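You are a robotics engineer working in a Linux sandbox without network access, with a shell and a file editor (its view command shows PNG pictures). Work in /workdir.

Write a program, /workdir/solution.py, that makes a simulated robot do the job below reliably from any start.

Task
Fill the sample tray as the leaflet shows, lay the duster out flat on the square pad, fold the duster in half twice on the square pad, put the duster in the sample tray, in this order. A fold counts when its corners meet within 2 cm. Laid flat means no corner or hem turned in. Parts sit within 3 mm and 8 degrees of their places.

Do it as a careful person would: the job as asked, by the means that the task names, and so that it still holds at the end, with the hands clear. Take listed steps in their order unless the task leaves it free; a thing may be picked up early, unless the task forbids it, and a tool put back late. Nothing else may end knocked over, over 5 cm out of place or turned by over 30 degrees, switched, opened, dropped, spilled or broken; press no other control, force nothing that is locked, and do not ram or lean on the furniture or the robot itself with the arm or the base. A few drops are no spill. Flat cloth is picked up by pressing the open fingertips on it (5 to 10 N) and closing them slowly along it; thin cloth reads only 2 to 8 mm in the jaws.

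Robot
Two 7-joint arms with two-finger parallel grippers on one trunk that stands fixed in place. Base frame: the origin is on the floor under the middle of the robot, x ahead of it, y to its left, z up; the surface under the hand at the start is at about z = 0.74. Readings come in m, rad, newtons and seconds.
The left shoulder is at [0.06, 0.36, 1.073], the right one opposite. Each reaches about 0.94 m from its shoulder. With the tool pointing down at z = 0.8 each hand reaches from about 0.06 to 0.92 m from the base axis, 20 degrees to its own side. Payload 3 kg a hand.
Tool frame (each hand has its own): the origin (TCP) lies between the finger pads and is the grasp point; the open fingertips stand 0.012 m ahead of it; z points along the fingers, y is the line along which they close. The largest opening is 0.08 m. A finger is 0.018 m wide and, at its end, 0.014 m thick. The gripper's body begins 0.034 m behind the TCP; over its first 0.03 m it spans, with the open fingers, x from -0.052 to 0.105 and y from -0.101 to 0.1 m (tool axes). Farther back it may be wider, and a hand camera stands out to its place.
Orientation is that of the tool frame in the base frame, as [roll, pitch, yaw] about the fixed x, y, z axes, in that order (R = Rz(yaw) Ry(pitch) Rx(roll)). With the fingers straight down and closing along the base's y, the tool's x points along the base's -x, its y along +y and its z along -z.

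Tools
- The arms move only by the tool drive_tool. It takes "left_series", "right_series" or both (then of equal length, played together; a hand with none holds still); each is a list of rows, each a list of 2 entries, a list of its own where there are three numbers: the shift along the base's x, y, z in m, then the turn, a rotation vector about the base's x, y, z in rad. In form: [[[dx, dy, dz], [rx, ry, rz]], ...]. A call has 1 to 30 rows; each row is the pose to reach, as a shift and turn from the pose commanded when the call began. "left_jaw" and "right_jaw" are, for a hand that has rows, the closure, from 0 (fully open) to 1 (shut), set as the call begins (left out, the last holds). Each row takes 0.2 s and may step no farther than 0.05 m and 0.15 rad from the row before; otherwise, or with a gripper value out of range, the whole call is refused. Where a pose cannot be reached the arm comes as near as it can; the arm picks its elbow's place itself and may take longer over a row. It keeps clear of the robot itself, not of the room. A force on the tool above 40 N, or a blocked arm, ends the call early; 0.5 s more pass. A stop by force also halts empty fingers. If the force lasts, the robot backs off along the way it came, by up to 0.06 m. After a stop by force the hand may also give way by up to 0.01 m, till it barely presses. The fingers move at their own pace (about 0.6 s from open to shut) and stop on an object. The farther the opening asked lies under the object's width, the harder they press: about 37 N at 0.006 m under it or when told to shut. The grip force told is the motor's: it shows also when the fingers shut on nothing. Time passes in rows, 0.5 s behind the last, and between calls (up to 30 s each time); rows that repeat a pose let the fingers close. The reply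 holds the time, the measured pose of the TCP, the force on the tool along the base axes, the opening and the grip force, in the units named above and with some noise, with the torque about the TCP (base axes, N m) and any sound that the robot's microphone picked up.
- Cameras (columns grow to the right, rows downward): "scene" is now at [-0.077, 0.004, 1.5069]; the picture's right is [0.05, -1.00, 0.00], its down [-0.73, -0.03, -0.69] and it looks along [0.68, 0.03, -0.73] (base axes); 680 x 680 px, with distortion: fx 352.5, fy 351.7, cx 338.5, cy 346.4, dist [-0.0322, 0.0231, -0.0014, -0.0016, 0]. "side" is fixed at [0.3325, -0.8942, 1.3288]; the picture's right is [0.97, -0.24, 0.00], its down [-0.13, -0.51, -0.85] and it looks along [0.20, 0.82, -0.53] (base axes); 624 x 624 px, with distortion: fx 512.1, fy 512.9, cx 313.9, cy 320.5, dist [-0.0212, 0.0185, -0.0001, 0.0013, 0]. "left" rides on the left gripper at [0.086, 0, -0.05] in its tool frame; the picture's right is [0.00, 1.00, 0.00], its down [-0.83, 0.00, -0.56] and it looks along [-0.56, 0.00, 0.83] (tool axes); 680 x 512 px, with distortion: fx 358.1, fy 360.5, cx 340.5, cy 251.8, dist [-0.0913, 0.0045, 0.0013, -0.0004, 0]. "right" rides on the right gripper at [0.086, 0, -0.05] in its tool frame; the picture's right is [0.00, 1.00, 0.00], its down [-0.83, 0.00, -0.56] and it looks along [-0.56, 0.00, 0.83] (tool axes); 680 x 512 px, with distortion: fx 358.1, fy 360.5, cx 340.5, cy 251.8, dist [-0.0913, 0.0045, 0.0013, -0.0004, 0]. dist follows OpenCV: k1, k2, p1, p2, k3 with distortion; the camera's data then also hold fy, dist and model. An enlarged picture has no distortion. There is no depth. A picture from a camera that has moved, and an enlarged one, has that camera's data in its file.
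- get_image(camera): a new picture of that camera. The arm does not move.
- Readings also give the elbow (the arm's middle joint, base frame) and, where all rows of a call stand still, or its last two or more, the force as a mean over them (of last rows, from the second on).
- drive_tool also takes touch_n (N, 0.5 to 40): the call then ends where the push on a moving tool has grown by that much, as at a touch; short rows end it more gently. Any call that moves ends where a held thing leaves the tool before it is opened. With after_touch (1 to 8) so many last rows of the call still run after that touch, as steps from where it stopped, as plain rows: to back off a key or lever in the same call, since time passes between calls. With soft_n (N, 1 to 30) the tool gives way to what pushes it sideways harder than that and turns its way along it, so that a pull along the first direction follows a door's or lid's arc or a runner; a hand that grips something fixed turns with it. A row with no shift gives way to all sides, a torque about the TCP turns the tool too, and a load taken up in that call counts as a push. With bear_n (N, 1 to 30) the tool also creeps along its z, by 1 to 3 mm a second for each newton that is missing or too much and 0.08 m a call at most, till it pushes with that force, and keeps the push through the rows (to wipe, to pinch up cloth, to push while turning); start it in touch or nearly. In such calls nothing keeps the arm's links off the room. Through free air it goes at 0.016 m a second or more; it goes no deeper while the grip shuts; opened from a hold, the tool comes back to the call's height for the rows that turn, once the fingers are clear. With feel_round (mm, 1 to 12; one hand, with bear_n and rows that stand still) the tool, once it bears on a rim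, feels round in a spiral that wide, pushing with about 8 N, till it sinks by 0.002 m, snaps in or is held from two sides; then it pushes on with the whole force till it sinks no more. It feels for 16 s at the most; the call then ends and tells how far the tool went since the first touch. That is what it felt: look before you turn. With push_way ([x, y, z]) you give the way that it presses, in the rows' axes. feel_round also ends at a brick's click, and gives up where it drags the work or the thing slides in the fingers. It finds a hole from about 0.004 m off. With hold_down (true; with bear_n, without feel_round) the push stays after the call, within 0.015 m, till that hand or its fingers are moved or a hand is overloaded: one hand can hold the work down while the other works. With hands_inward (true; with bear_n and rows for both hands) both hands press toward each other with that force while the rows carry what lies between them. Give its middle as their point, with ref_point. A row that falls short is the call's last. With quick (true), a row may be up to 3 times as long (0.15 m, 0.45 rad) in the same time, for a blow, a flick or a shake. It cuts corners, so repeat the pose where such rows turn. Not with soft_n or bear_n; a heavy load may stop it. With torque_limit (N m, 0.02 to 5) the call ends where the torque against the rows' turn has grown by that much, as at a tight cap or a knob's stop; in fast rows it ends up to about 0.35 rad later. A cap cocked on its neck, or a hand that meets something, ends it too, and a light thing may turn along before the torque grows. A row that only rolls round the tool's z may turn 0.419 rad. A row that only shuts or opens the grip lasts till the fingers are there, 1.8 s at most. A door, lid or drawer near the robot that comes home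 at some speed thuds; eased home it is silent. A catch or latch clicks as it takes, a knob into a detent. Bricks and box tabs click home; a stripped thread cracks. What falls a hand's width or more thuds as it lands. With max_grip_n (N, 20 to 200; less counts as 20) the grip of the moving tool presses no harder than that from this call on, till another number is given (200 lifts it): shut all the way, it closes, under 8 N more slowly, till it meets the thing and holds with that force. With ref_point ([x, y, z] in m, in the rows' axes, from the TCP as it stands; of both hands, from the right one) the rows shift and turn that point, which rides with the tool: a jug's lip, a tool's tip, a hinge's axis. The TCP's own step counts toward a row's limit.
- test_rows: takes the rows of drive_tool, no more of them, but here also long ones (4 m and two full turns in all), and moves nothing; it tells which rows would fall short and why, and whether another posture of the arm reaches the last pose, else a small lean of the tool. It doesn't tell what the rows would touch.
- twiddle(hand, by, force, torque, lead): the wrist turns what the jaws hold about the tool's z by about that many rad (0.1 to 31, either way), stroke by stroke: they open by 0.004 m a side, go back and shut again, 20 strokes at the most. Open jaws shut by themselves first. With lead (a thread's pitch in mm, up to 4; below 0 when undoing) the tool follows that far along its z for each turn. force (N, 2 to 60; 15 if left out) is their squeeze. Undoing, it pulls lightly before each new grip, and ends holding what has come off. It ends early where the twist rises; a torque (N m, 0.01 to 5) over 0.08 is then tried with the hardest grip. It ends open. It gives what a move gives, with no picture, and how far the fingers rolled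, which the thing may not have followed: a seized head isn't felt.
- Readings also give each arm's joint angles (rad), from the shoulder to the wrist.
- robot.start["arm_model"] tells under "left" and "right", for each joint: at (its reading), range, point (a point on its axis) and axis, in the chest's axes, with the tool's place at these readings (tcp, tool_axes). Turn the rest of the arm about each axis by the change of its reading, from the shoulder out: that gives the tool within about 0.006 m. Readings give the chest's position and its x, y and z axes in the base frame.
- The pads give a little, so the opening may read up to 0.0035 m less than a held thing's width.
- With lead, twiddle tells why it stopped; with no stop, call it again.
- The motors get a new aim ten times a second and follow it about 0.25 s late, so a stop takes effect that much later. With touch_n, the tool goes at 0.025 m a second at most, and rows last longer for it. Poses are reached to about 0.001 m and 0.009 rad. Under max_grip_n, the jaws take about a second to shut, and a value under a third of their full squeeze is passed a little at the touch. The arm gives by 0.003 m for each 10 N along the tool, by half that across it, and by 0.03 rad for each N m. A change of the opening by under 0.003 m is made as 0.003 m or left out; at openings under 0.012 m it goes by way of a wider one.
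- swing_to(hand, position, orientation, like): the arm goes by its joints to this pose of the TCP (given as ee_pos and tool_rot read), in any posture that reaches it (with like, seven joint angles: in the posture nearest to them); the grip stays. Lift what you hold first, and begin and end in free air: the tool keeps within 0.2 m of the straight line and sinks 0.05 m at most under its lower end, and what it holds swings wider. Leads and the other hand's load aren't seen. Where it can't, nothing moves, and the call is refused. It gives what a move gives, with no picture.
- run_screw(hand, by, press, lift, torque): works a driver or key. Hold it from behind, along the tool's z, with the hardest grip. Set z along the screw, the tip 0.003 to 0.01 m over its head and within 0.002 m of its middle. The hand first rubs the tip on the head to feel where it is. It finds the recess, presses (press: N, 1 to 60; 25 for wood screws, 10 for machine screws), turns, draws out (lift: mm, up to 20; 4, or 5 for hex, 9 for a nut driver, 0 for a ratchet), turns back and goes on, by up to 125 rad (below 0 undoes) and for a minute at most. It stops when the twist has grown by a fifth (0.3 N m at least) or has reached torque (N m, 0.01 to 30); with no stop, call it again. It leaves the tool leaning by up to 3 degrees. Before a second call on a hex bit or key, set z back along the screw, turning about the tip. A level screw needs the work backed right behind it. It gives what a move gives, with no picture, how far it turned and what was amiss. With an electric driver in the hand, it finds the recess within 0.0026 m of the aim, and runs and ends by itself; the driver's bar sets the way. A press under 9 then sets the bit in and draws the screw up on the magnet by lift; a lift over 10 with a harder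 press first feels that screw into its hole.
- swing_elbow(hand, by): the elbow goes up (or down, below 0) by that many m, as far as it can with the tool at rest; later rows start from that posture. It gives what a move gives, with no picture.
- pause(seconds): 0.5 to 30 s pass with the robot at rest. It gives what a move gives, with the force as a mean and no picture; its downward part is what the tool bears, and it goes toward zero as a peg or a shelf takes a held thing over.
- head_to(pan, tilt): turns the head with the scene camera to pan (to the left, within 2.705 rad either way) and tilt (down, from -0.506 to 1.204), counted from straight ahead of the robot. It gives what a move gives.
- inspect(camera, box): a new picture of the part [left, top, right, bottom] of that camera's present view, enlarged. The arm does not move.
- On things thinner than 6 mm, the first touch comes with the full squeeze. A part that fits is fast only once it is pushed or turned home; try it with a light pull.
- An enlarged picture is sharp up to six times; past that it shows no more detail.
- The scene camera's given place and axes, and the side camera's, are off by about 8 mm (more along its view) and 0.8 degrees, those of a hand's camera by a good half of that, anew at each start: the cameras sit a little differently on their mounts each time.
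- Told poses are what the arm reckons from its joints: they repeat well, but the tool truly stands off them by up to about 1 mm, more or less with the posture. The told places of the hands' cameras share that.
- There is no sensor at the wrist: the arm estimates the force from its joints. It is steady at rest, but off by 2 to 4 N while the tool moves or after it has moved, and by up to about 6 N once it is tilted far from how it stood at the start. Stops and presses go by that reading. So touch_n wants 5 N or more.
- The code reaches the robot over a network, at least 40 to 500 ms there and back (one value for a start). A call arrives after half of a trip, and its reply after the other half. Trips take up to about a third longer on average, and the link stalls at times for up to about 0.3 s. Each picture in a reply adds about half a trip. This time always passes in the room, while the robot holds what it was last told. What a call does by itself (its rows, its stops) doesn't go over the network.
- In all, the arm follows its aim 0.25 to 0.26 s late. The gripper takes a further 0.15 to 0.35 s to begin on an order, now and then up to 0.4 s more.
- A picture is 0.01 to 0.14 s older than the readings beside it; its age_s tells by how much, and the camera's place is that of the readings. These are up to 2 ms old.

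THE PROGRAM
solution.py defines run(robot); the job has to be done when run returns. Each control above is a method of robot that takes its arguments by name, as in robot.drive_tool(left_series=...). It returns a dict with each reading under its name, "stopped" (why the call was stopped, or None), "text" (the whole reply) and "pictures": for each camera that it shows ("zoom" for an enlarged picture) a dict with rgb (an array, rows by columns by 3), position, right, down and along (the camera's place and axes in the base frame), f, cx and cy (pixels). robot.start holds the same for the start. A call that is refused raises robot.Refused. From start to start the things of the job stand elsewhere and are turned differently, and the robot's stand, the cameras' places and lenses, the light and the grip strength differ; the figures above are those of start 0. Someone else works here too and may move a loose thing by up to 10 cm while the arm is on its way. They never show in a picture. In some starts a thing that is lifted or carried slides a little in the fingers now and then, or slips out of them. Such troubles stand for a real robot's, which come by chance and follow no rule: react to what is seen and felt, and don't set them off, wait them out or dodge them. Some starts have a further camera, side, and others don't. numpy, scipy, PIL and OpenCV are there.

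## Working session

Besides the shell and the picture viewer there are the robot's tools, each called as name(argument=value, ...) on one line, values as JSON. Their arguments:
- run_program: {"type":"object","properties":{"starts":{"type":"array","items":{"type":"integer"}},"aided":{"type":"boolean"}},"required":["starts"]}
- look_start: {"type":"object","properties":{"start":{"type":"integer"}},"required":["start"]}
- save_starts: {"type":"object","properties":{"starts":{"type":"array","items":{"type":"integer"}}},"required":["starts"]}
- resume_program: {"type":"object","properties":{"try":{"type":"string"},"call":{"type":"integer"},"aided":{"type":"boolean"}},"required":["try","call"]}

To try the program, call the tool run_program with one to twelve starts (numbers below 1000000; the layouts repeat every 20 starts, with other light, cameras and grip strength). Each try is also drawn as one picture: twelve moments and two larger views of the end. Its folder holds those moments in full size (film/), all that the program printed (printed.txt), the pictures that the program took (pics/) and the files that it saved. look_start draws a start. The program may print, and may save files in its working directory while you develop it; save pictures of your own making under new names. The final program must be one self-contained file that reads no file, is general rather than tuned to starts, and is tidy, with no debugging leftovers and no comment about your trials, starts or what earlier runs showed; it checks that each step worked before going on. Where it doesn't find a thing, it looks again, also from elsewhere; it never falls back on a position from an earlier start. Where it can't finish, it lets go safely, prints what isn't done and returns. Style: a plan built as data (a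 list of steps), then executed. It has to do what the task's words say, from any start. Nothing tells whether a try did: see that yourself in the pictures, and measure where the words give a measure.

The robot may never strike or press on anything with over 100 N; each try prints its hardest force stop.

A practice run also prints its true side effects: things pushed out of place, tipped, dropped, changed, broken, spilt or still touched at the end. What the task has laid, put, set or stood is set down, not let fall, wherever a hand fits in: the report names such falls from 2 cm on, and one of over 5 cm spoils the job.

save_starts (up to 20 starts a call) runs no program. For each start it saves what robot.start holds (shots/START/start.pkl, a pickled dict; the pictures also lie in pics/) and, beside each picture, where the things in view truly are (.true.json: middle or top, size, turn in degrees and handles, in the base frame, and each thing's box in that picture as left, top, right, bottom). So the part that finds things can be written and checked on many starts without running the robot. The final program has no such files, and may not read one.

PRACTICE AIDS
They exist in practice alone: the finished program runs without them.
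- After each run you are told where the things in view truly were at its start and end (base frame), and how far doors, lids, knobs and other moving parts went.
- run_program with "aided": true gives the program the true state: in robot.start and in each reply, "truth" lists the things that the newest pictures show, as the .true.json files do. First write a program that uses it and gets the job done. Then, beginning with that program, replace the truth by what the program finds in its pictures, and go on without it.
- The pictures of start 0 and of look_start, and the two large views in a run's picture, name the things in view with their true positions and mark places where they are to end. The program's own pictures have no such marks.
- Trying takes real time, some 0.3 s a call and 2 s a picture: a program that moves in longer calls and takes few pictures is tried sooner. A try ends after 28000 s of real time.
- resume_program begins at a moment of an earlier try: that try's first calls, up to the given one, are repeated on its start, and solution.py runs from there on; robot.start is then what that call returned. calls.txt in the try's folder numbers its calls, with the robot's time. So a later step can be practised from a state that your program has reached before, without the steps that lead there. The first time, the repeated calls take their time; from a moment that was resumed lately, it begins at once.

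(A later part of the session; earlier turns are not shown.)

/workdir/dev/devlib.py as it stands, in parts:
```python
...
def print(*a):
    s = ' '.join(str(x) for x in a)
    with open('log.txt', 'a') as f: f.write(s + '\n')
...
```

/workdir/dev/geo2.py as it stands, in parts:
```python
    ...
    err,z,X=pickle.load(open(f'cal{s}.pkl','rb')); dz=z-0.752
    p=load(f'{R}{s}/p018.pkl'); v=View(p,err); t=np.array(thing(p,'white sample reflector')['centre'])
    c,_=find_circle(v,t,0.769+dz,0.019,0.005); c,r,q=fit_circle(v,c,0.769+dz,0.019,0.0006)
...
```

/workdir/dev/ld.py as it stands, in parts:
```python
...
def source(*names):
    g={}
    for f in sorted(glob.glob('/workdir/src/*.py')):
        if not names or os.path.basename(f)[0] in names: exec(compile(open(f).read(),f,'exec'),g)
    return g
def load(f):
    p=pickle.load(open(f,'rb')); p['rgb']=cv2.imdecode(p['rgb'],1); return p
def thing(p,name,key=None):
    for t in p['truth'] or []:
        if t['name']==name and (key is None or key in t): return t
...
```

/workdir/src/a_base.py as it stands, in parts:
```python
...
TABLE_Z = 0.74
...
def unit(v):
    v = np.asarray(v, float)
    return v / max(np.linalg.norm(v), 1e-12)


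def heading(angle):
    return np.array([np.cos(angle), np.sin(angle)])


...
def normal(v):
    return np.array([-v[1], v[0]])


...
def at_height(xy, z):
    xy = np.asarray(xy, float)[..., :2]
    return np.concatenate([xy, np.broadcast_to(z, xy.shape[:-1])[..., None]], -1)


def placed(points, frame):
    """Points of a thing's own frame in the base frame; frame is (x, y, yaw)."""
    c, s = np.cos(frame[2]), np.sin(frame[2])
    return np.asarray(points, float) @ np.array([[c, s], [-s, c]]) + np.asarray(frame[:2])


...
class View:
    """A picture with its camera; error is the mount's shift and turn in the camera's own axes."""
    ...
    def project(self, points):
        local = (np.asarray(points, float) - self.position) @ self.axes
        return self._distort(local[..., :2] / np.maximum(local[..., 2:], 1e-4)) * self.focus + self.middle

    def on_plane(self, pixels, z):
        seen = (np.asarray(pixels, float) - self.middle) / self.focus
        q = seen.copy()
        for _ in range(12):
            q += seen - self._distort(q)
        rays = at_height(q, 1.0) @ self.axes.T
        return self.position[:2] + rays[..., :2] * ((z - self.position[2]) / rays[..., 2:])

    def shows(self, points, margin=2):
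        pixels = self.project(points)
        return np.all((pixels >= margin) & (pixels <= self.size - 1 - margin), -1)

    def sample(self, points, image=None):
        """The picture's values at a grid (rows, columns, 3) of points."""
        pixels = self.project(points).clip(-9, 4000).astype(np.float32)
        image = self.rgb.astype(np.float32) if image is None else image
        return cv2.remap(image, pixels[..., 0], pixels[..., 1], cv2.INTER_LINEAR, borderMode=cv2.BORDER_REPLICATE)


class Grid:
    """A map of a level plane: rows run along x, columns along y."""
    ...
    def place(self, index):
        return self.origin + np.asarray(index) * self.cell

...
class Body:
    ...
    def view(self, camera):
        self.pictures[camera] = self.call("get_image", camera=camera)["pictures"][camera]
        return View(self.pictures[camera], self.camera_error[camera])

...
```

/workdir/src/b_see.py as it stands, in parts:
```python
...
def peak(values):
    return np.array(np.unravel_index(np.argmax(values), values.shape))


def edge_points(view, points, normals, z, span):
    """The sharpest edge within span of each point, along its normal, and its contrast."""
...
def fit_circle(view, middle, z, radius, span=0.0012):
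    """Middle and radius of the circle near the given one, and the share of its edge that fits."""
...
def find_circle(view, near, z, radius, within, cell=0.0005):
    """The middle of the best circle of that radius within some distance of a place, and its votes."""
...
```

```bash
cd /workdir; cat $(ls -d runs/* | tail -1)/log.txt | cut -c1-250
```

```text
   [1] t=3.4 drive_tool {} Lx14 [0.3799, 0.62, 1.0496] F[1.0, -0.9, 1.0] o=0.0801/0.1
   [2] t=6.5 drive_tool {} Rx12 [0.45, -0.3194, 0.8701] F[-0.8, -1.9, 0.7] o=0.0801/0.0
  GO True [ 0.45 -0.32  0.87] 0.304 [-0.281, -0.044, 0.393, 2.754, 0.038, 0.429, -1.497] [0.129, -0.3472, 1.3919] [0.0016 0.002 ]
   [3] t=7.7 drive_tool {} Rx3 [0.3595, -0.3201, 0.8203] F[0.3, 0.5, 1.3] o=0.0801/0.1
  GO True [ 0.36 -0.32  0.82] 0.22 [-0.234, -0.047, 0.401, 3.018, 0.11, 0.164, -1.513] [0.1271, -0.3431, 1.3921] [-0.0016  0.    ]
   [4] t=9.1 drive_tool {} Rx1 [0.3303, -0.3206, 0.8197] F[0.9, -1.3, 0.1] o=0.0801/0.1
  GO True [ 0.33 -0.32  0.82] 0.191 [-0.908, -0.215, 1.356, 3.033, 0.965, 0.26, -2.073] [0.0929, -0.2712, 1.386] [-0.0036 -0.005 ]
   [5] t=10.0 drive_tool {} Rx1 [0.3146, -0.3195, 0.8199] F[1.2, -1.3, 0.5] o=0.0801/0.1
  GO True [ 0.315 -0.32   0.82 ] 0.176 [-0.927, -0.429, 1.508, 3.032, 1.264, 0.449, -2.231] [0.0499, -0.209, 1.3629] [0.0036 0.005 ]
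   [6] t=10.9 drive_tool {} Rx1 [0.3091, -0.3199, 0.8204] F[-1.6, 0.1, 0.8] o=0.0801/0.0 right hand out of reach, approached as far as the arm can: row 1 (row 1: joint 4 at its end (1 is at the shoulder); short by 0.019 m and 0.0 rad)
  GO False [ 0.29 -0.32  0.82] 0.153 [-0.915, -0.648, 1.574, 3.032, 1.421, 0.654, -2.295] [0.0091, -0.1591, 1.325] [0.0036 0.004 ]
   [7] t=11.9 drive_tool {} Rx2 [0.2901, -0.3204, 0.7649] F[0.6, -2.1, 1.1] o=0.0801/0.1
  GO True [ 0.29  -0.32   0.765] 0.177 [-1.25, -0.677, 2.03, 2.967, 1.819, 0.614, -2.553] [0.0589, -0.1217, 1.2971] [-0.0046 -0.002 ]
   [8] t=12.9 drive_tool {} Rx3 [0.2912, -0.3188, 0.7962] F[-0.2, 0.2, 1.1] o=0.0801/0.1 right hand out of reach, approached as far as the arm can: row 2 (row 2: joint 4 at its end (1 is at the shoulder); short by 0.032 m and 0.0 rad)
  GO False [ 0.29 -0.32  0.86] 0.146 [-1.101, -0.424, 1.787, 3.032, 1.546, 0.415, -2.409] [0.066, -0.1929, 1.3541] [-0.0016 -0.002 ]
   [9] t=13.7 drive_tool {} Rx12 [0.292, -0.3197, 0.797] F[0.4, 0.0, 1.4] o=0.0801/0.1 right hand out of reach, approached as far as the arm can: row 1 (row 1: joint 4 at its end (1 is at the shoulder); short by 0.006 m and 0.105 rad)
  GO False [ 0.29 -0.37  0.86] 0.142 [-1.075, -0.471, 1.768, 3.033, 1.557, 0.463, -2.381] [0.0561, -0.1831, 1.3468] [-0.0016 -0.001 ]
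   [10] t=16.7 drive_tool {} Rx12 [0.4999, -0.3999, 0.87] F[-1.4, -0.6, 0.1] o=0.0801/0.0
  GO True [ 0.5  -0.4   0.87] 0.354 [-1.7, -0.827, 1.7, 2.498, 1.147, 0.927, -0.86] [0.172, -0.1328, 1.2789] [-0.003   0.0016]
lean 0 (np.float64(0.8), 0.7191279441100867) right hand would fall short: row 2 (row 2: joint 1 at its end (1 is at the shoulder); short by 0.007 m and 0.0 rad; no clear posture reaches the last pose from here; it does with the tool turned by [0.0, -
lean 0.17 (np.float64(0.8300000000000001), 0.7181542246923722) right hand would fall short: row 2 (row 2: joint 1 at its end (1 is at the shoulder); short by 0.006 m and 0.0 rad; no clear posture reaches the last pose from here; it does with the tool
lean 0.35 (np.float64(0.855), 0.7159302816976458) right hand would fall short: row 2 (row 2: joint 1, 2 at its end (1 is at the shoulder); short by 0.004 m and 0.0 rad; no clear posture reaches the last pose from here)
lean 0.52 (np.float64(0.875), 0.7167430053156607) right hand would fall short: row 2 (row 2: joint 1, 2 at its end (1 is at the shoulder); short by 0.005 m and 0.0 rad; no clear posture reaches the last pose from here)
lean 0.7 (np.float64(0.885), 0.7147800066358262) right hand would fall short: row 2 (row 2: joint 1, 2 at its end (1 is at the shoulder); short by 0.004 m and 0.0 rad; another posture of the arm reaches the last pose)
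lean 0.85 (np.float64(0.885), 0.7121734584083871) right hand would fall short: row 2 (row 2: joint 2 at its end (1 is at the shoulder); short by 0.005 m and 0.0 rad; another posture of the arm reaches the last pose)
   [11] t=28.7 drive_tool {} Lx12 [0.6005, 0.4242, 0.9002] F[-1.4, -0.3, 1.1] o=0.0801/0.1 Rx12 [0.6007, 0.0252, 0.9001] F[0.3, -0.8, 0.7] o=0.0801/0.0
pair 0.6 0.225 90 0 ['right : row 2 (row 2: the arm is stretched; short by 0.095 m and 0.0 rad; n', 'ok']
pair 0.6 0.225 90 0.2 ['right : row 2 (row 2: the arm is stretched; short by 0.053 m and 0.0 rad; n', 'ok']
pair 0.6 0.225 90 0.4 ['right : row 2 (row 2: the arm is stretched; short by 0.019 m and 0.0 rad; n', 'ok']
pair 0.6 0.225 45 0 ['left : row 2 (row 2: the arm would meet the other arm; short by 0.025 m and', 'ok']
pair 0.6 0.225 45 0.2 ['ok', 'ok']
pair 0.6 0.225 45 0.4 ['ok', 'ok']
pair 0.6 0.225 20 0 ['ok', 'left : row 2 (row 2: the arm would meet the other arm; short by 0.052 m and']
pair 0.6 0.225 20 0.2 ['ok', 'ok']
pair 0.6 0.225 20 0.4 ['left : row 1 (row 1: the arm is stretched; short by 0.022 m and 0.087 rad; ', 'ok']
pair 0.6 0.225 0 0 ['left : row 2 (row 2: the arm would meet the other arm; short by 0.06 m and ', 'left : row 2 (row 2: the arm would meet the other arm; short by 0.047 m and']
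pair 0.6 0.225 0 0.2 ['ok', 'right : row 2 (row 2: the arm is stretched; short by 0.083 m and 0.0 rad; n']
pair 0.6 0.225 0 0.4 ['left : row 1 (row 1: the arm is stretched; short by 0.022 m and 0.105 rad; ', 'left : row 1 (row 1: the arm would meet the other arm; short by 0.02 m and ']
pair 0.6 0.225 135 0 ['right : row 1, 2 (row 1: the arm is stretched; short by 0.124 m and 0.367 r', 'left : row 2 (row 2: the arm would meet the other arm; short by 0.068 m and']
pair 0.6 0.225 135 0.2 ['right : row 1, 2 (row 1: the arm is stretched; short by 0.124 m and 0.367 r', 'ok']
pair 0.6 0.225 135 0.4 ['right : row 1, 2 (row 1: the arm is stretched; short by 0.124 m and 0.401 r', 'ok']
pair 0.6 0.225 160 0 ['right : row 1, 2 (row 1: the arm is stretched; short by 0.178 m and 0.663 r', 'left : row 2 (row 2: the arm would meet the other arm; short by 0.08 m and ']
pair 0.6 0.225 160 0.2 ['right : row 1, 2 (row 1: the arm is stretched; short by 0.182 m and 0.681 r', 'left : row 2 (row 2: the arm would meet the other arm; short by 0.031 m and']
pair 0.6 0.225 160 0.4 ['right : row 1, 2 (row 1: the arm is stretched; short by 0.187 m and 0.716 r', 'right : row 1, 2 (row 1: joint 3 at its end (1 is at the shoulder); short b']
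pair 0.6 0.225 180 0 ['right : row 1, 2 (row 1: the arm is stretched; short by 0.204 m and 0.873 r', 'left : row 2 (row 2: the arm would meet the other arm; short by 0.107 m and']
pair 0.6 0.225 180 0.2 ['right : row 1, 2 (row 1: the arm is stretched; short by 0.211 m and 0.908 r', 'right : row 1, 2 (row 1: the arm is stretched; short by 0.053 m and 0.471 r']
pair 0.6 0.225 180 0.4 ['right : row 1, 2 (row 1: the arm is stretched; short by 0.219 m and 0.96 ra', 'right : row 1, 2 (row 1: the arm is stretched; short by 0.068 m and 0.593 r']
   [12] t=33.4 drive_tool {} Lx6 [0.5995, 0.176, 0.8997] F[-1.9, -0.5, 1.1] o=0.0801/0.1 Rx6 [0.5998, -0.2255, 0.8996] F[1.1, -0.9, -0.8] o=0.0801/0.0
pair 0.6 -0.025 90 0 ['left : row 2 (row 2: the arm would meet the other arm; short by 0.037 m and', 'right : row 2 (row 2: the arm would meet the other arm; short by 0.01 m and']
pair 0.6 -0.025 90 0.2 ['ok', 'ok']
pair 0.6 -0.025 90 0.4 ['ok', 'ok']
pair 0.6 -0.025 45 0 ['left : row 1, 2 (row 1: the arm is stretched; short by 0.016 m and 0.052 ra', 'ok']
pair 0.6 -0.025 45 0.2 ['left : row 1, 2 (row 1: the arm is stretched; short by 0.029 m and 0.087 ra', 'ok']
pair 0.6 -0.025 45 0.4 ['left : row 1, 2 (row 1: the arm is stretched; short by 0.041 m and 0.14 rad', 'ok']
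pair 0.6 -0.025 20 0 ['left : row 1, 2 (row 1: the arm is stretched; short by 0.054 m and 0.209 ra', 'left : row 2 (row 2: the arm would meet the other arm; short by 0.024 m and']
pair 0.6 -0.025 20 0.2 ['left : row 1, 2 (row 1: the arm is stretched; short by 0.075 m and 0.279 ra', 'ok']
pair 0.6 -0.025 20 0.4 ['left : row 1, 2 (row 1: the arm is stretched; short by 0.093 m and 0.349 ra', 'ok']
pair 0.6 -0.025 0 0 ['left : row 1, 2 (row 1: the arm is stretched; short by 0.065 m and 0.279 ra', 'left : row 2 (row 2: the arm would meet the other arm; short by 0.06 m and ']
pair 0.6 -0.025 0 0.2 ['left : row 1, 2 (row 1: the arm is stretched; short by 0.093 m and 0.419 ra', 'ok']
pair 0.6 -0.025 0 0.4 ['left : row 1, 2 (row 1: the arm is stretched; short by 0.116 m and 0.506 ra', 'left : row 1 (row 1: the arm is stretched; short by 0.014 m and 0.122 rad; ']
pair 0.6 -0.025 135 0 ['left : row 2 (row 2: the arm would meet the other arm; short by 0.057 m and', 'left : row 2 (row 2: the arm would meet the other arm; short by 0.072 m and']
pair 0.6 -0.025 135 0.2 ['right : row 1, 2 (row 1: the arm is stretched; short by 0.012 m and 0.035 r', 'right : row 2 (row 2: the arm would meet the other arm; short by 0.006 m an']
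pair 0.6 -0.025 135 0.4 ['right : row 1, 2 (row 1: the arm is stretched; short by 0.028 m and 0.087 r', 'ok']
pair 0.6 -0.025 160 0 ['left : row 2 (row 2: the arm would meet the other arm; short by 0.06 m and ', 'left : row 2 (row 2: the arm would meet the other arm; short by 0.025 m and']
pair 0.6 -0.025 160 0.2 ['right : row 1, 2 (row 1: the arm is stretched; short by 0.054 m and 0.209 r', 'ok']
pair 0.6 -0.025 160 0.4 ['right : row 1, 2 (row 1: the arm is stretched; short by 0.076 m and 0.297 r', 'ok']
pair 0.6 -0.025 180 0 ['left : row 2 (row 2: the arm would meet the other arm; short by 0.107 m and', 'left : row 1 (row 1: the arm would meet the other arm; short by 0.163 m and']
pair 0.6 -0.025 180 0.2 ['left : row 2 (row 2: the arm would meet the other arm; short by 0.024 m and', 'left : row 1 (row 1: the arm would meet the other arm; short by 0.044 m and']
pair 0.6 -0.025 180 0.4 ['right : row 1, 2 (row 1: the arm is stretched; short by 0.096 m and 0.419 r', 'left : row 1 (row 1: the arm would meet the other arm; short by 0.061 m and']
   [13] t=38.2 drive_tool {} Lx5 [0.449, 0.3252, 0.9003] F[-1.4, 0.4, 1.0] o=0.0801/0.0 Rx5 [0.4498, -0.0746, 0.9003] F[-0.2, -1.2, 0.9] o=0.0801/0.0
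pair 0.45 0.125 90 0 ['ok', 'ok']
pair 0.45 0.125 90 0.2 ['ok', 'left : row 2 (row 2: the arm would meet the other arm; short by 0.056 m and']
pair 0.45 0.125 90 0.4 ['ok', 'ok']
pair 0.45 0.125 45 0 ['left : row 2 (row 2: the arm would meet the other arm; short by 0.013 m and', 'ok']
pair 0.45 0.125 45 0.2 ['ok', 'ok']
pair 0.45 0.125 45 0.4 ['ok', 'ok']
pair 0.45 0.125 20 0 ['ok', 'left : row 2 (row 2: the arm would meet the other arm; short by 0.037 m and']
pair 0.45 0.125 20 0.2 ['ok', 'ok']
pair 0.45 0.125 20 0.4 ['ok', 'ok']
pair 0.45 0.125 0 0 ['left : row 2 (row 2: the arm would meet the other arm; short by 0.024 m and', 'left : row 2 (row 2: the arm would meet the other arm; short by 0.037 m and']
pair 0.45 0.125 0 0.2 ['ok', 'ok']
pair 0.45 0.125 0 0.4 ['ok', 'ok']
pair 0.45 0.125 135 0 ['ok', 'left : row 2 (row 2: the arm would meet the other arm; short by 0.037 m and']
pair 0.45 0.125 135 0.2 ['ok', 'left : row 1, 2 (row 1: joint 4 at its end (1 is at the shoulder); short by']
pair 0.45 0.125 135 0.4 ['ok', 'left : row 1 (row 1: joint 4 at its end (1 is at the shoulder); short by 0.']
pair 0.45 0.125 160 0 ['left : row 2 (row 2: the arm would meet the other arm; short by 0.066 m and', 'left : row 2 (row 2: the arm would meet the other arm; short by 0.08 m and ']
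pair 0.45 0.125 160 0.2 ['left : row 2 (row 2: the arm would meet the other arm; short by 0.069 m and', 'ok']
pair 0.45 0.125 160 0.4 ['right : row 1, 2 (row 1: the arm is stretched; short by 0.028 m and 0.105 r', 'ok']
pair 0.45 0.125 180 0 ['right : row 1, 2 (row 1: the arm is stretched; short by 0.014 m and 0.052 r', 'left : row 1, 2 (row 1: the arm would meet the other arm; short by 0.103 m ']
pair 0.45 0.125 180 0.2 ['left : row 1, 2 (row 1: joint 4 at its end (1 is at the shoulder); short by', 'ok']
pair 0.45 0.125 180 0.4 ['left : row 1 (row 1: joint 4 at its end (1 is at the shoulder); short by 0.', 'ok']
real 170.67461800575256
```

```bash
cd /workdir; cat > src/c_things.py <<'E'
# ---------------------------------------------------------------- the things of the job

Kind = namedtuple("Kind", "name radius rim height grip ring row pitch")
REFLECTOR = Kind("reflector", radius=0.0188, rim=0.0287, height=0.029, grip=0.026, ring=0.0202, row=-0.076, pitch=0.052)
LENS = Kind("lens", radius=0.0133, rim=0.018, height=0.021, grip=0.0215, ring=0.0171, row=-0.135, pitch=0.044)
Part = namedtuple("Part", "name kind hole hue")

# The leaflet's two steps, each row from the tray's right to its left, with the hue (degrees) of the colours.
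LEAFLET_STEPS = (
    (REFLECTOR, (("copper", 52), ("white", None), ("black", None), ("gold", 80), ("silver", None))),
    (LENS, (("purple", 312), ("pink", 350), ("blue", 290), ("green", 143), ("yellow", 90), ("red", 36))),
)
PARTS = tuple(Part(f"{colour} {kind.name}", kind, (kind.row, kind.pitch * (i - (len(row) - 1) / 2)), hue)
              for kind, row in LEAFLET_STEPS for i, (colour, hue) in enumerate(row))
HOLES = np.array([part.hole for part in PARTS])

TRAY_HALF = np.array([0.168, 0.135])
BAY_MIDDLE, BAY_HALF = np.array([0.0665, 0.0]), np.array([0.0965, 0.130])
TRAY_FLOOR_Z, TRAY_PLATE_Z, TRAY_WALL_Z = TABLE_Z + 0.005, TABLE_Z + 0.012, TABLE_Z + 0.028
PAD_HALF, PAD_Z = 0.168, TABLE_Z + 0.002
LEAFLET_DEPTH, LEAFLET_WIDTH, LEAFLET_HEIGHT = 0.193, 0.42, 0.265
SQUARE = np.array([[-1.0, -1.0], [1.0, -1.0], [1.0, 1.0], [-1.0, 1.0]])
WORK_MIDDLE, WORK_HALF = np.array([0.62, -0.05]), np.array([0.45, 0.75])


def outline(corners, count, closed=True):
    """Points along the sides of an anticlockwise polygon, with their outward normals."""
    ends = np.roll(corners, -1, 0) if closed else corners[1:]
    along = np.linspace(0.04, 0.96, count)[:, None]
    points = np.concatenate([a + (b - a) * along for a, b in zip(corners, ends)])
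    return points, np.concatenate([np.tile(-normal(unit(b - a)), (count, 1)) for a, b in zip(corners, ends)])


def shifted_map(values, cells):
    shift = np.float32([[1, 0, -cells[1]], [0, 1, -cells[0]]])
    return cv2.warpAffine(values, shift, values.shape[::-1], flags=cv2.INTER_NEAREST)


def best_frame(grid, yaws, score):
    """The frame (x, y, yaw) with the highest score; score gives a map for each yaw."""
    top, cell, yaw = max(((values.max(), tuple(peak(values)), yaw) for yaw in yaws for values in [score(yaw)]))
    return np.array([*grid.place(cell), yaw]), float(top)


def spot_tray(view):
    """The tray's frame, by its row of coloured rings, or None."""
    grid = Grid(WORK_MIDDLE, WORK_HALF, 0.003)
    points = grid.points(TRAY_PLATE_Z)
    colour = lab(view.sample(points)) * view.shows(points)[..., None]
    chroma = ndimage.gaussian_filter(colour[..., 1] + 1j * colour[..., 2], 3.0)
    coloured = [part for part in PARTS if part.hue is not None]
    turned = [chroma * np.exp(-1j * np.radians(part.hue)) for part in coloured]
    likeness = [np.float32(np.clip(c.real - np.abs(c.imag), -8, 12)) for c in turned]

    def score(yaw):
        return sum(shifted_map(values, placed(part.hole, (0, 0, yaw)) / grid.cell)
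                   for part, values in zip(coloured, likeness)) / len(coloured)

    frame, top = best_frame(grid, np.radians(np.arange(-90, 91, 3)), score)
    return frame if top > 6 else None


def spot_pad(view):
    """The pad's frame, as a pale square on the darker table, or None."""
    grid = Grid(WORK_MIDDLE, WORK_HALF, 0.004)
    points = grid.points(PAD_Z)
    light = cv2.GaussianBlur(lab(view.sample(points))[..., 0], (0, 0), 1.0)
    light[~view.shows(points)] = np.nan
    edge, normals = outline(SQUARE * PAD_HALF, 9)

    def score(yaw):
        inner, outer = (placed(edge + normals * side, (0, 0, yaw)) / grid.cell for side in (-0.009, 0.009))
        return sum(np.nan_to_num(np.clip(shifted_map(light, a) - shifted_map(light, b), -15, 15))
                   for a, b in zip(inner, outer)) / len(edge)

    frame, top = best_frame(grid, np.radians(np.arange(-45, 45, 3)), score)
    return frame if top > 9 else None


def spot_leaflet(view):
    """The frame of the middle of the leaflet's lower edge, as a pale leaning board, or None."""
    light = cv2.GaussianBlur(lab(view.rgb)[..., 0], (0, 0), 0.8)
    length = np.hypot(LEAFLET_DEPTH, LEAFLET_HEIGHT)
    corners = np.array([[length, 0.5], [0, 0.5], [0, -0.5], [length, -0.5], [length, 0.5]]) * [1, LEAFLET_WIDTH]
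    edge, normals = outline(corners, 10, closed=False)
    weight = np.where(edge[:, 0] < 0.08, 3.0, 1.0)

    def search(grid, yaws, side):
        def lightness(board, yaw):
            spots = at_height(placed(board * [LEAFLET_DEPTH / length, 1], (0, 0, yaw)),
                              TABLE_Z + 0.003 + board[:, 0] * LEAFLET_HEIGHT / length)
            return view.sample(grid.points(0.0).reshape(-1, 1, 3) + spots, light)

        def score(yaw):
            step = lightness(edge - normals * side, yaw) - lightness(edge + normals * side, yaw)
            return (np.clip(step, -15, 15) @ weight / weight.sum()).reshape(grid.shape)

        return best_frame(grid, yaws, score)

    frame, _ = search(Grid(WORK_MIDDLE + [0.15, 0], WORK_HALF * 0.8, 0.008), np.radians(np.arange(-32, 33, 4)), 0.009)
    frame, top = search(Grid(frame, 0.02, 0.002), frame[2] + np.radians(np.arange(-4, 4.1, 0.5)), 0.005)
    return frame if top > 7 else None


def see_rings(view, tray, within):
    """Which of the tray's rings show, as their places in the tray's frame, and their pixels."""
    found = []
    for part in PARTS:
        near = placed(part.hole, tray)
        if view.shows(at_height(near, TRAY_PLATE_Z), 15):
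            middle, votes = find_circle(view, near, TRAY_PLATE_Z, part.kind.ring, within)
            middle, radius, share = fit_circle(view, middle, TRAY_PLATE_Z, part.kind.ring)
            if votes > 0.15 and share > 0.6 and abs(radius - part.kind.ring) < 0.0015:
                found.append((part.hole, view.project(at_height(middle, TRAY_PLATE_Z))))
    return [np.reshape([pair[i] for pair in found], (-1, 2)) for i in range(2)]


def see_pad_corners(view, pad, within):
    """The pad's corners, as their places in the pad's frame, and their pixels."""
    corners = placed(SQUARE * PAD_HALF, pad)
    for span in (within, 0.004):
        lines = []
        for a, b in zip(corners, np.roll(corners, -1, 0)):
            points, normals = outline(np.array([a, b]), 60, closed=False)
            edge, contrast = edge_points(view, points, normals, PAD_Z, span)
            edge = edge[(contrast > 12) & view.shows(at_height(edge, PAD_Z), 4)]
            if len(edge) < 15:
                return np.zeros((0, 2)), np.zeros((0, 2))
            lines.append(fit_line(edge, span / 8))
        corners = np.array([crossing(lines[i - 1], lines[i]) for i in range(4)])
    return SQUARE * PAD_HALF, view.project(at_height(corners, PAD_Z))


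def fit_line(points, slack):
    """A point on the line that most of the points follow, and its direction."""
    half = len(points) // 2
    gaps = [np.abs((points - a) @ normal(unit(b - a))) for a, b in zip(points[:half], points[half:])]
    close = points[min(gaps, key=lambda gap: np.minimum(gap, slack).sum()) < slack]
    return close.mean(0), np.linalg.svd(close - close.mean(0))[2][0]


def crossing(first, second):
    return first[0] + first[1] * np.linalg.lstsq(
        np.column_stack([first[1], -second[1]]), second[0] - first[0], rcond=None)[0][0]


def calibrate(pictures, see, frame, z):
    """A camera's mount error and a thing's frame, from pictures of the thing's marks; None if they disagree."""
    error = np.zeros(6)
    for within in (0.02, 0.004):
        marks = [see(View(picture, error), frame, within) for picture in pictures]
        if any(len(places) < 4 for places, _ in marks):
            return None

        def misfit(x):
            return np.concatenate([(View(picture, x[:6]).on_plane(pixels, z) - placed(places, x[6:])).ravel()
                                   for picture, (places, pixels) in zip(pictures, marks)] + [x[:6] * 0.02])

        fit = optimize.least_squares(misfit, np.r_[error, frame], loss="soft_l1", f_scale=0.0005, x_scale=0.001)
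        error, frame = fit.x[:6], fit.x[6:]
    return (error, frame) if np.median(np.abs(fit.fun)) < 0.001 else None


E
cd dev; cat > t1.py <<'E'
from ld import *
import json,time
g=source('a','b','c'); globals().update(g)
R='/workdir/runs/005_start'
for s in (0,3,5,7,9,11,13,18):
    p=load(f'{R}{s}/p003.pkl'); v=View(p); t0=time.time()
    tr,pd,lf=spot_tray(v),spot_pad(v),spot_leaflet(v)
    T=np.array(thing(p,'sample tray','centre')['centre'][:2]); P=np.array(thing(p,'square pad')['top'][:2]); L=thing(p,'sample tray leaflet')
    if L: a=np.radians(L['yaw']+90); L=np.r_[np.array(L['centre'][:2])-0.0965*heading(a),a]
    print(s,tr-[*T,0],pd-[*P,0],lf,None if L is None else lf-L,round(time.time()-t0,1))
    e,f=calibrate([load(f'{R}{s}/p{n:03d}.pkl') for n in (5,7,9)],see_rings,tr,TRAY_PLATE_Z); print('    R',e,f-[*T,0])
    pickle.dump((e,f),open(f'calR{s}.pkl','wb'))
    e,f=calibrate([load(f'{R}{s}/p{n:03d}.pkl') for n in (25,27,29)],see_pad_corners,pd,PAD_Z); print('    L',e,f-[*P,0])
E
python3 t1.py
```

```text
Traceback (most recent call last):
  File "/workdir/dev/t1.py", line 8, in <module>
    T=np.array(thing(p,'sample tray','centre')['centre'][:2]); P=np.array(thing(p,'square pad')['top'][:2]); L=thing(p,'sample tray leaflet')
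               ~~~~~~~~~~~~~~~~~~~~~~~~~~~~~~~^^^^^^^^^^
TypeError: 'NoneType' object is not subscriptable
```

```bash
cd /workdir && ls -la . src dev runs && cat src/a_base.py
```

```text
.:
total 52
drwxr-xr-x  9 agent agent  4096 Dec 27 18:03 .
drwxr-xr-x 22 root  root   4096 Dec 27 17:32 ..
drwxr-xr-x  2 agent agent  4096 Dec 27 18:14 dev
drwxr-xr-x  2 agent agent  4096 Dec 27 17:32 pics
drwxr-xr-x 17 agent agent  4096 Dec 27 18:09 runs
drwxr-xr-x 22 agent agent  4096 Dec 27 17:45 shots
-rw-r--r--  1 agent agent 15601 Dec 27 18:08 solution.py
drwxr-xr-x  2 agent agent  4096 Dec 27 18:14 src
drwxr-xr-x  3 agent agent  4096 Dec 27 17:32 start0
drwxr-xr-x  2 agent agent  4096 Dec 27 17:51 view

dev:
total 96
drwxr-xr-x 2 agent agent 4096 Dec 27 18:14 .
drwxr-xr-x 9 agent agent 4096 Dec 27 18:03 ..
-rw-r--r-- 1 agent agent  436 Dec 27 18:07 cal0.pkl
-rw-r--r-- 1 agent agent  436 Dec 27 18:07 cal11.pkl
-rw-r--r-- 1 agent agent  436 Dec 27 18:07 cal13.pkl
-rw-r--r-- 1 agent agent  436 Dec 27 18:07 cal18.pkl
-rw-r--r-- 1 agent agent  436 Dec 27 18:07 cal3.pkl
-rw-r--r-- 1 agent agent  436 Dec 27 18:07 cal5.pkl
-rw-r--r-- 1 agent agent  436 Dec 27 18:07 cal7.pkl
-rw-r--r-- 1 agent agent  436 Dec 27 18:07 cal9.pkl
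-rw-r--r-- 1 agent agent 2456 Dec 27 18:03 devlib.py
-rw-r--r-- 1 agent agent 1198 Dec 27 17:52 e1.py
-rw-r--r-- 1 agent agent 1673 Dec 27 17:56 e2.py
-rw-r--r-- 1 agent agent 1531 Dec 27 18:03 e3.py
-rw-r--r-- 1 agent agent 2067 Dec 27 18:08 e4.py
-rw-r--r-- 1 agent agent 1774 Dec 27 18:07 geo1.py
-rw-r--r-- 1 agent agent 1439 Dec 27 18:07 geo2.py
-rw-r--r-- 1 agent agent 1333 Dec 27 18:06 ld.py
-rw-r--r-- 1 agent agent 3972 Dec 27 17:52 lib0.py
-rw-r--r-- 1 agent agent  641 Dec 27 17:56 lib1.py
-rwxr-xr-x 1 agent agent   44 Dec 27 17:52 mk.sh
-rw-r--r-- 1 agent agent  664 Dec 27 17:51 mont.py
-rw-r--r-- 1 agent agent  766 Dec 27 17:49 summ.py
-rw-r--r-- 1 agent agent  861 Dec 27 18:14 t1.py

runs:
total 68
drwxr-xr-x 17 agent agent 4096 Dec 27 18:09 .
drwxr-xr-x  9 agent agent 4096 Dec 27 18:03 ..
drwxr-xr-x  4 agent agent 4096 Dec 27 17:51 002_start0
drwxr-xr-x  4 agent agent 4096 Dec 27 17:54 003_start1
drwxr-xr-x  4 agent agent 4096 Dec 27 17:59 004_start1
drwxr-xr-x  4 agent agent 4096 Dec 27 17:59 004_start10
drwxr-xr-x  4 agent agent 4096 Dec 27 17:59 004_start2
drwxr-xr-x  4 agent agent 4096 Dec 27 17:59 004_start5
drwxr-xr-x  4 agent agent 4096 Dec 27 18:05 005_start0
drwxr-xr-x  4 agent agent 4096 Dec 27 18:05 005_start11
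drwxr-xr-x  4 agent agent 4096 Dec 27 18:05 005_start13
drwxr-xr-x  4 agent agent 4096 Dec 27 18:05 005_start18
drwxr-xr-x  4 agent agent 4096 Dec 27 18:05 005_start3
drwxr-xr-x  4 agent agent 4096 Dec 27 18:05 005_start5
drwxr-xr-x  4 agent agent 4096 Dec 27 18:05 005_start7
drwxr-xr-x  4 agent agent 4096 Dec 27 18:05 005_start9
drwxr-xr-x  4 agent agent 4096 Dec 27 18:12 006_start7

src:
total 36
drwxr-xr-x 2 agent agent  4096 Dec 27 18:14 .
drwxr-xr-x 9 agent agent  4096 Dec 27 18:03 ..
-rw-r--r-- 1 agent agent 11078 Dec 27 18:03 a_base.py
-rw-r--r-- 1 agent agent  3199 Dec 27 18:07 b_see.py
-rw-r--r-- 1 agent agent  8225 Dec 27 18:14 c_things.py
"""Fill the sample tray, lay the duster flat, fold it twice and put it in the tray."""
from collections import namedtuple

import cv2
import numpy as np
from scipy import ndimage, optimize
from scipy.spatial.transform import Rotation

HANDS = ("left", "right")
SHOULDER = {"left": np.array([0.06, 0.36, 1.073]), "right": np.array([0.06, -0.36, 1.073])}
OUTWARD = {"left": 1, "right": -1}
MAX_OPENING = 0.08
FINGERTIP = 0.012
CAMERA_MOUNT = np.array([0.086, 0.0, -0.05])
CAMERA_TILT = np.arctan2(0.563, 0.8265)
FINGERS_DOWN = Rotation.from_matrix(np.diag([-1.0, 1.0, -1.0]))
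UP = np.array([0.0, 0.0, 1.0])
TABLE_Z = 0.74


class Trouble(Exception):
    """A step did not work out."""


# ---------------------------------------------------------------- geometry

def unit(v):
    v = np.asarray(v, float)
    return v / max(np.linalg.norm(v), 1e-12)


def heading(angle):
    return np.array([np.cos(angle), np.sin(angle)])


def bearing(v):
    return float(np.arctan2(v[1], v[0]))


def normal(v):
    return np.array([-v[1], v[0]])


def distance(a, b):
    return float(np.linalg.norm(np.asarray(a) - np.asarray(b)))


def nearest_angle(angle, to, period=2 * np.pi):
    return (angle - to + period / 2) % period - period / 2 + to


def at_height(xy, z):
    xy = np.asarray(xy, float)[..., :2]
    return np.concatenate([xy, np.broadcast_to(z, xy.shape[:-1])[..., None]], -1)


def placed(points, frame):
    """Points of a thing's own frame in the base frame; frame is (x, y, yaw)."""
    c, s = np.cos(frame[2]), np.sin(frame[2])
    return np.asarray(points, float) @ np.array([[c, s], [-s, c]]) + np.asarray(frame[:2])


class Pose(namedtuple("Pose", "position yaw lean")):
    """A tool pose: yaw 0 has the camera toward the robot, lean is the way the wrist is tipped (rad)."""

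    def __new__(cls, position, yaw=0.0, lean=(0.0, 0.0)):
        return super().__new__(cls, np.array(position, float), float(yaw), np.array(lean, float))

    @property
    def rotation(self):
        tip = Rotation.from_rotvec([-self.lean[1], self.lean[0], 0.0])
        return tip * Rotation.from_euler("z", self.yaw) * FINGERS_DOWN

    def at(self, position):
        return Pose(position, self.yaw, self.lean)

    def shifted(self, shift):
        return self.at(self.position + shift)

    def level(self, z):
        return self.at(at_height(self.position, z))

    def toward(self, other, part):
        return Pose(*(a + (b - a) * part for a, b in zip(self, other)))


def easy_yaw(hand, position):
    """The yaw in the middle of the wrist's range at this place."""
    return bearing(np.asarray(position)[:2] - SHOULDER[hand][:2]) - OUTWARD[hand] * np.pi / 4


def arm_span(hand, pose):
    """How far the wrist's middle stands from the shoulder."""
    axis = pose.rotation.apply(UP)
    flange = pose.position - 0.207 * axis - SHOULDER[hand]
    along = flange @ axis
    return float(np.hypot(np.linalg.norm(flange - along * axis) - 0.088, along))


def in_reach(hand, pose):
    return 0.215 < arm_span(hand, pose) < 0.704 and abs(pose.yaw - easy_yaw(hand, pose.position)) < 2.65


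def looking_pose(target, height, yaw=0.0, slant=0.0):
    """The pose from which a hand's camera looks at target, slant rad off the vertical."""
    pose = Pose(target, yaw, heading(yaw) * (CAMERA_TILT - slant))
    along = pose.rotation.apply([-np.sin(CAMERA_TILT), 0.0, np.cos(CAMERA_TILT)])
    return pose.shifted(-along * height - pose.rotation.apply(CAMERA_MOUNT))


# ---------------------------------------------------------------- pictures

class View:
    """A picture with its camera; error is the mount's shift and turn in the camera's own axes."""

    def __init__(self, picture, error=np.zeros(6)):
        self.picture = picture
        self.rgb = picture["rgb"]
        axes = np.column_stack([picture["right"], picture["down"], picture["along"]])
        self.position = np.asarray(picture["position"]) + axes @ error[:3]
        self.axes = axes @ Rotation.from_rotvec(error[3:]).as_matrix()
        self.focus = np.array([picture["f"], picture.get("fy", picture["f"])])
        self.middle = np.array([picture["cx"], picture["cy"]])
        self.dist = np.asarray(picture.get("dist", np.zeros(5)), float)
        self.size = np.array(self.rgb.shape[1::-1])

    def _distort(self, q):
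        k1, k2, p1, p2, k3 = self.dist
        x, y = q[..., 0], q[..., 1]
        r2 = np.minimum(x * x + y * y, 3.0)
        gain = 1 + r2 * (k1 + r2 * (k2 + r2 * k3))
        return np.stack([x * gain + 2 * p1 * x * y + p2 * (r2 + 2 * x * x),
                         y * gain + 2 * p2 * x * y + p1 * (r2 + 2 * y * y)], -1)

    def project(self, points):
        local = (np.asarray(points, float) - self.position) @ self.axes
        return self._distort(local[..., :2] / np.maximum(local[..., 2:], 1e-4)) * self.focus + self.middle

    def on_plane(self, pixels, z):
        seen = (np.asarray(pixels, float) - self.middle) / self.focus
        q = seen.copy()
        for _ in range(12):
            q += seen - self._distort(q)
        rays = at_height(q, 1.0) @ self.axes.T
        return self.position[:2] + rays[..., :2] * ((z - self.position[2]) / rays[..., 2:])

    def shows(self, points, margin=2):
        pixels = self.project(points)
        return np.all((pixels >= margin) & (pixels <= self.size - 1 - margin), -1)

    def sample(self, points, image=None):
        """The picture's values at a grid (rows, columns, 3) of points."""
        pixels = self.project(points).clip(-9, 4000).astype(np.float32)
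        image = self.rgb.astype(np.float32) if image is None else image
        return cv2.remap(image, pixels[..., 0], pixels[..., 1], cv2.INTER_LINEAR, borderMode=cv2.BORDER_REPLICATE)


class Grid:
    """A map of a level plane: rows run along x, columns along y."""

    def __init__(self, middle, half, cell):
        self.cell = cell
        self.origin = np.asarray(middle, float)[:2] - half
        self.shape = tuple(np.round(2 * np.broadcast_to(half, 2) / cell).astype(int) + 1)

    def points(self, z):
        return at_height(self.place(np.moveaxis(np.indices(self.shape), 0, -1)), z)

    def place(self, index):
        return self.origin + np.asarray(index) * self.cell

    def index(self, xy):
        return (np.asarray(xy)[..., :2] - self.origin) / self.cell


# ---------------------------------------------------------------- the robot

class Body:
    """The robot's controls in terms of poses, with its newest readings."""

    def __init__(self, robot):
        self.robot = robot
        self.readings = dict(robot.start)
        self.pictures = dict(robot.start["pictures"])
        self.camera_error = {camera: np.zeros(6) for camera in HANDS + ("scene",)}

    def call(self, control, **arguments):
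        try:
            reply = getattr(self.robot, control)(**arguments)
        except self.robot.Refused as refusal:
            raise Trouble(f"{control} was refused: {refusal}") from refusal
        self.readings.update(reply)
        return reply

    def pose(self, hand):
        position = self.readings[hand + "_ee_pos"]
        rotation = Rotation.from_euler("xyz", self.readings[hand + "_tool_rot"])
        wrist = -rotation.apply(UP)
        lean = unit(wrist[:2]) * np.arccos(np.clip(wrist[2], -1, 1))
        twist = Pose(position, 0.0, lean).rotation.inv() * rotation
        return Pose(position, nearest_angle(-twist.as_rotvec()[2], easy_yaw(hand, position)), lean)

    def opening(self, hand):
        return self.readings[hand + "_opening"]

    def force(self, hand):
        return np.array(self.readings[hand + "_wrist_force"])

    def drive(self, routes, step=0.045, turn=0.14, opening=None, settle=0, **options):
        """Take each hand through its list of poses; tells whether all rows were played."""
        rows = {hand: [self.pose(hand)] for hand in routes}
        for goals in zip(*routes.values()):
            legs = [(rows[hand][-1], goal) for hand, goal in zip(routes, goals)]
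            count = max(1, *(int(np.ceil(max(
                distance(a.position, b.position) / step,
                np.hypot(a.yaw - b.yaw, distance(a.lean, b.lean)) / turn))) for a, b in legs))
            for hand, (a, b) in zip(routes, legs):
                rows[hand] += [a.toward(b, (i + 1) / count) for i in range(count)]
        rows = {hand: poses + poses[-1:] * settle for hand, poses in rows.items()}
        for first in range(0, len(next(iter(rows.values()))) - 1, 30):
            arguments = dict(options)
            for hand, poses in rows.items():
                origin = poses[first]
                arguments[hand + "_series"] = [
                    [(pose.position - origin.position).tolist(),
                     (pose.rotation * origin.rotation.inv()).as_rotvec().tolist()]
                    for pose in poses[first + 1:first + 31]]
                if opening is not None and first == 0:
                    arguments[hand + "_jaw"] = 1 - opening / MAX_OPENING
            reply = self.call("drive_tool", **arguments)
            if reply["stopped"] or any(
                    distance(self.pose(hand).position, poses[:first + 31][-1].position) > 0.012
                    for hand, poses in rows.items()):
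                return False
        return True

    def move(self, hand, *poses, **options):
        return self.drive({hand: poses}, **options)

    def stay(self, hands, rows=1, opening=None, **options):
        """Stand still while the fingers move or the tool bears down."""
        for hand in hands:
            options[hand + "_series"] = [[[0.0] * 3, [0.0] * 3]] * rows
            if opening is not None:
                options[hand + "_jaw"] = 1 - opening / MAX_OPENING
        return self.call("drive_tool", **options)

    def view(self, camera):
        self.pictures[camera] = self.call("get_image", camera=camera)["pictures"][camera]
        return View(self.pictures[camera], self.camera_error[camera])

    def camera(self, camera):
        """The camera as it stands now, with its last picture."""
        picture = dict(self.pictures[camera])
        if camera in HANDS:
            pose = self.pose(camera)
            sine, cosine = np.sin(CAMERA_TILT), np.cos(CAMERA_TILT)
            right, down, along = pose.rotation.apply([[0, 1, 0], [-cosine, 0, -sine], [-sine, 0, cosine]])
            picture.update(position=pose.position + pose.rotation.apply(CAMERA_MOUNT),
                           right=right, down=down, along=along)
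        return View(picture, self.camera_error[camera])

    def close_up(self, camera, point, radius):
        """An enlarged picture of what lies within radius of point."""
        now = self.camera(camera)
        zoom = np.clip(now.size[1] * distance(point, now.position) / (2 * radius * now.focus[0]), 1.05, 5.9)
        half = now.size / zoom / 2
        middle = np.clip(now.project(point), half, now.size - half)
        box = [int(v) for v in np.concatenate([middle - half, middle + half])]
        return View(self.call("inspect", camera=camera, box=box)["pictures"]["zoom"], self.camera_error[camera])
```

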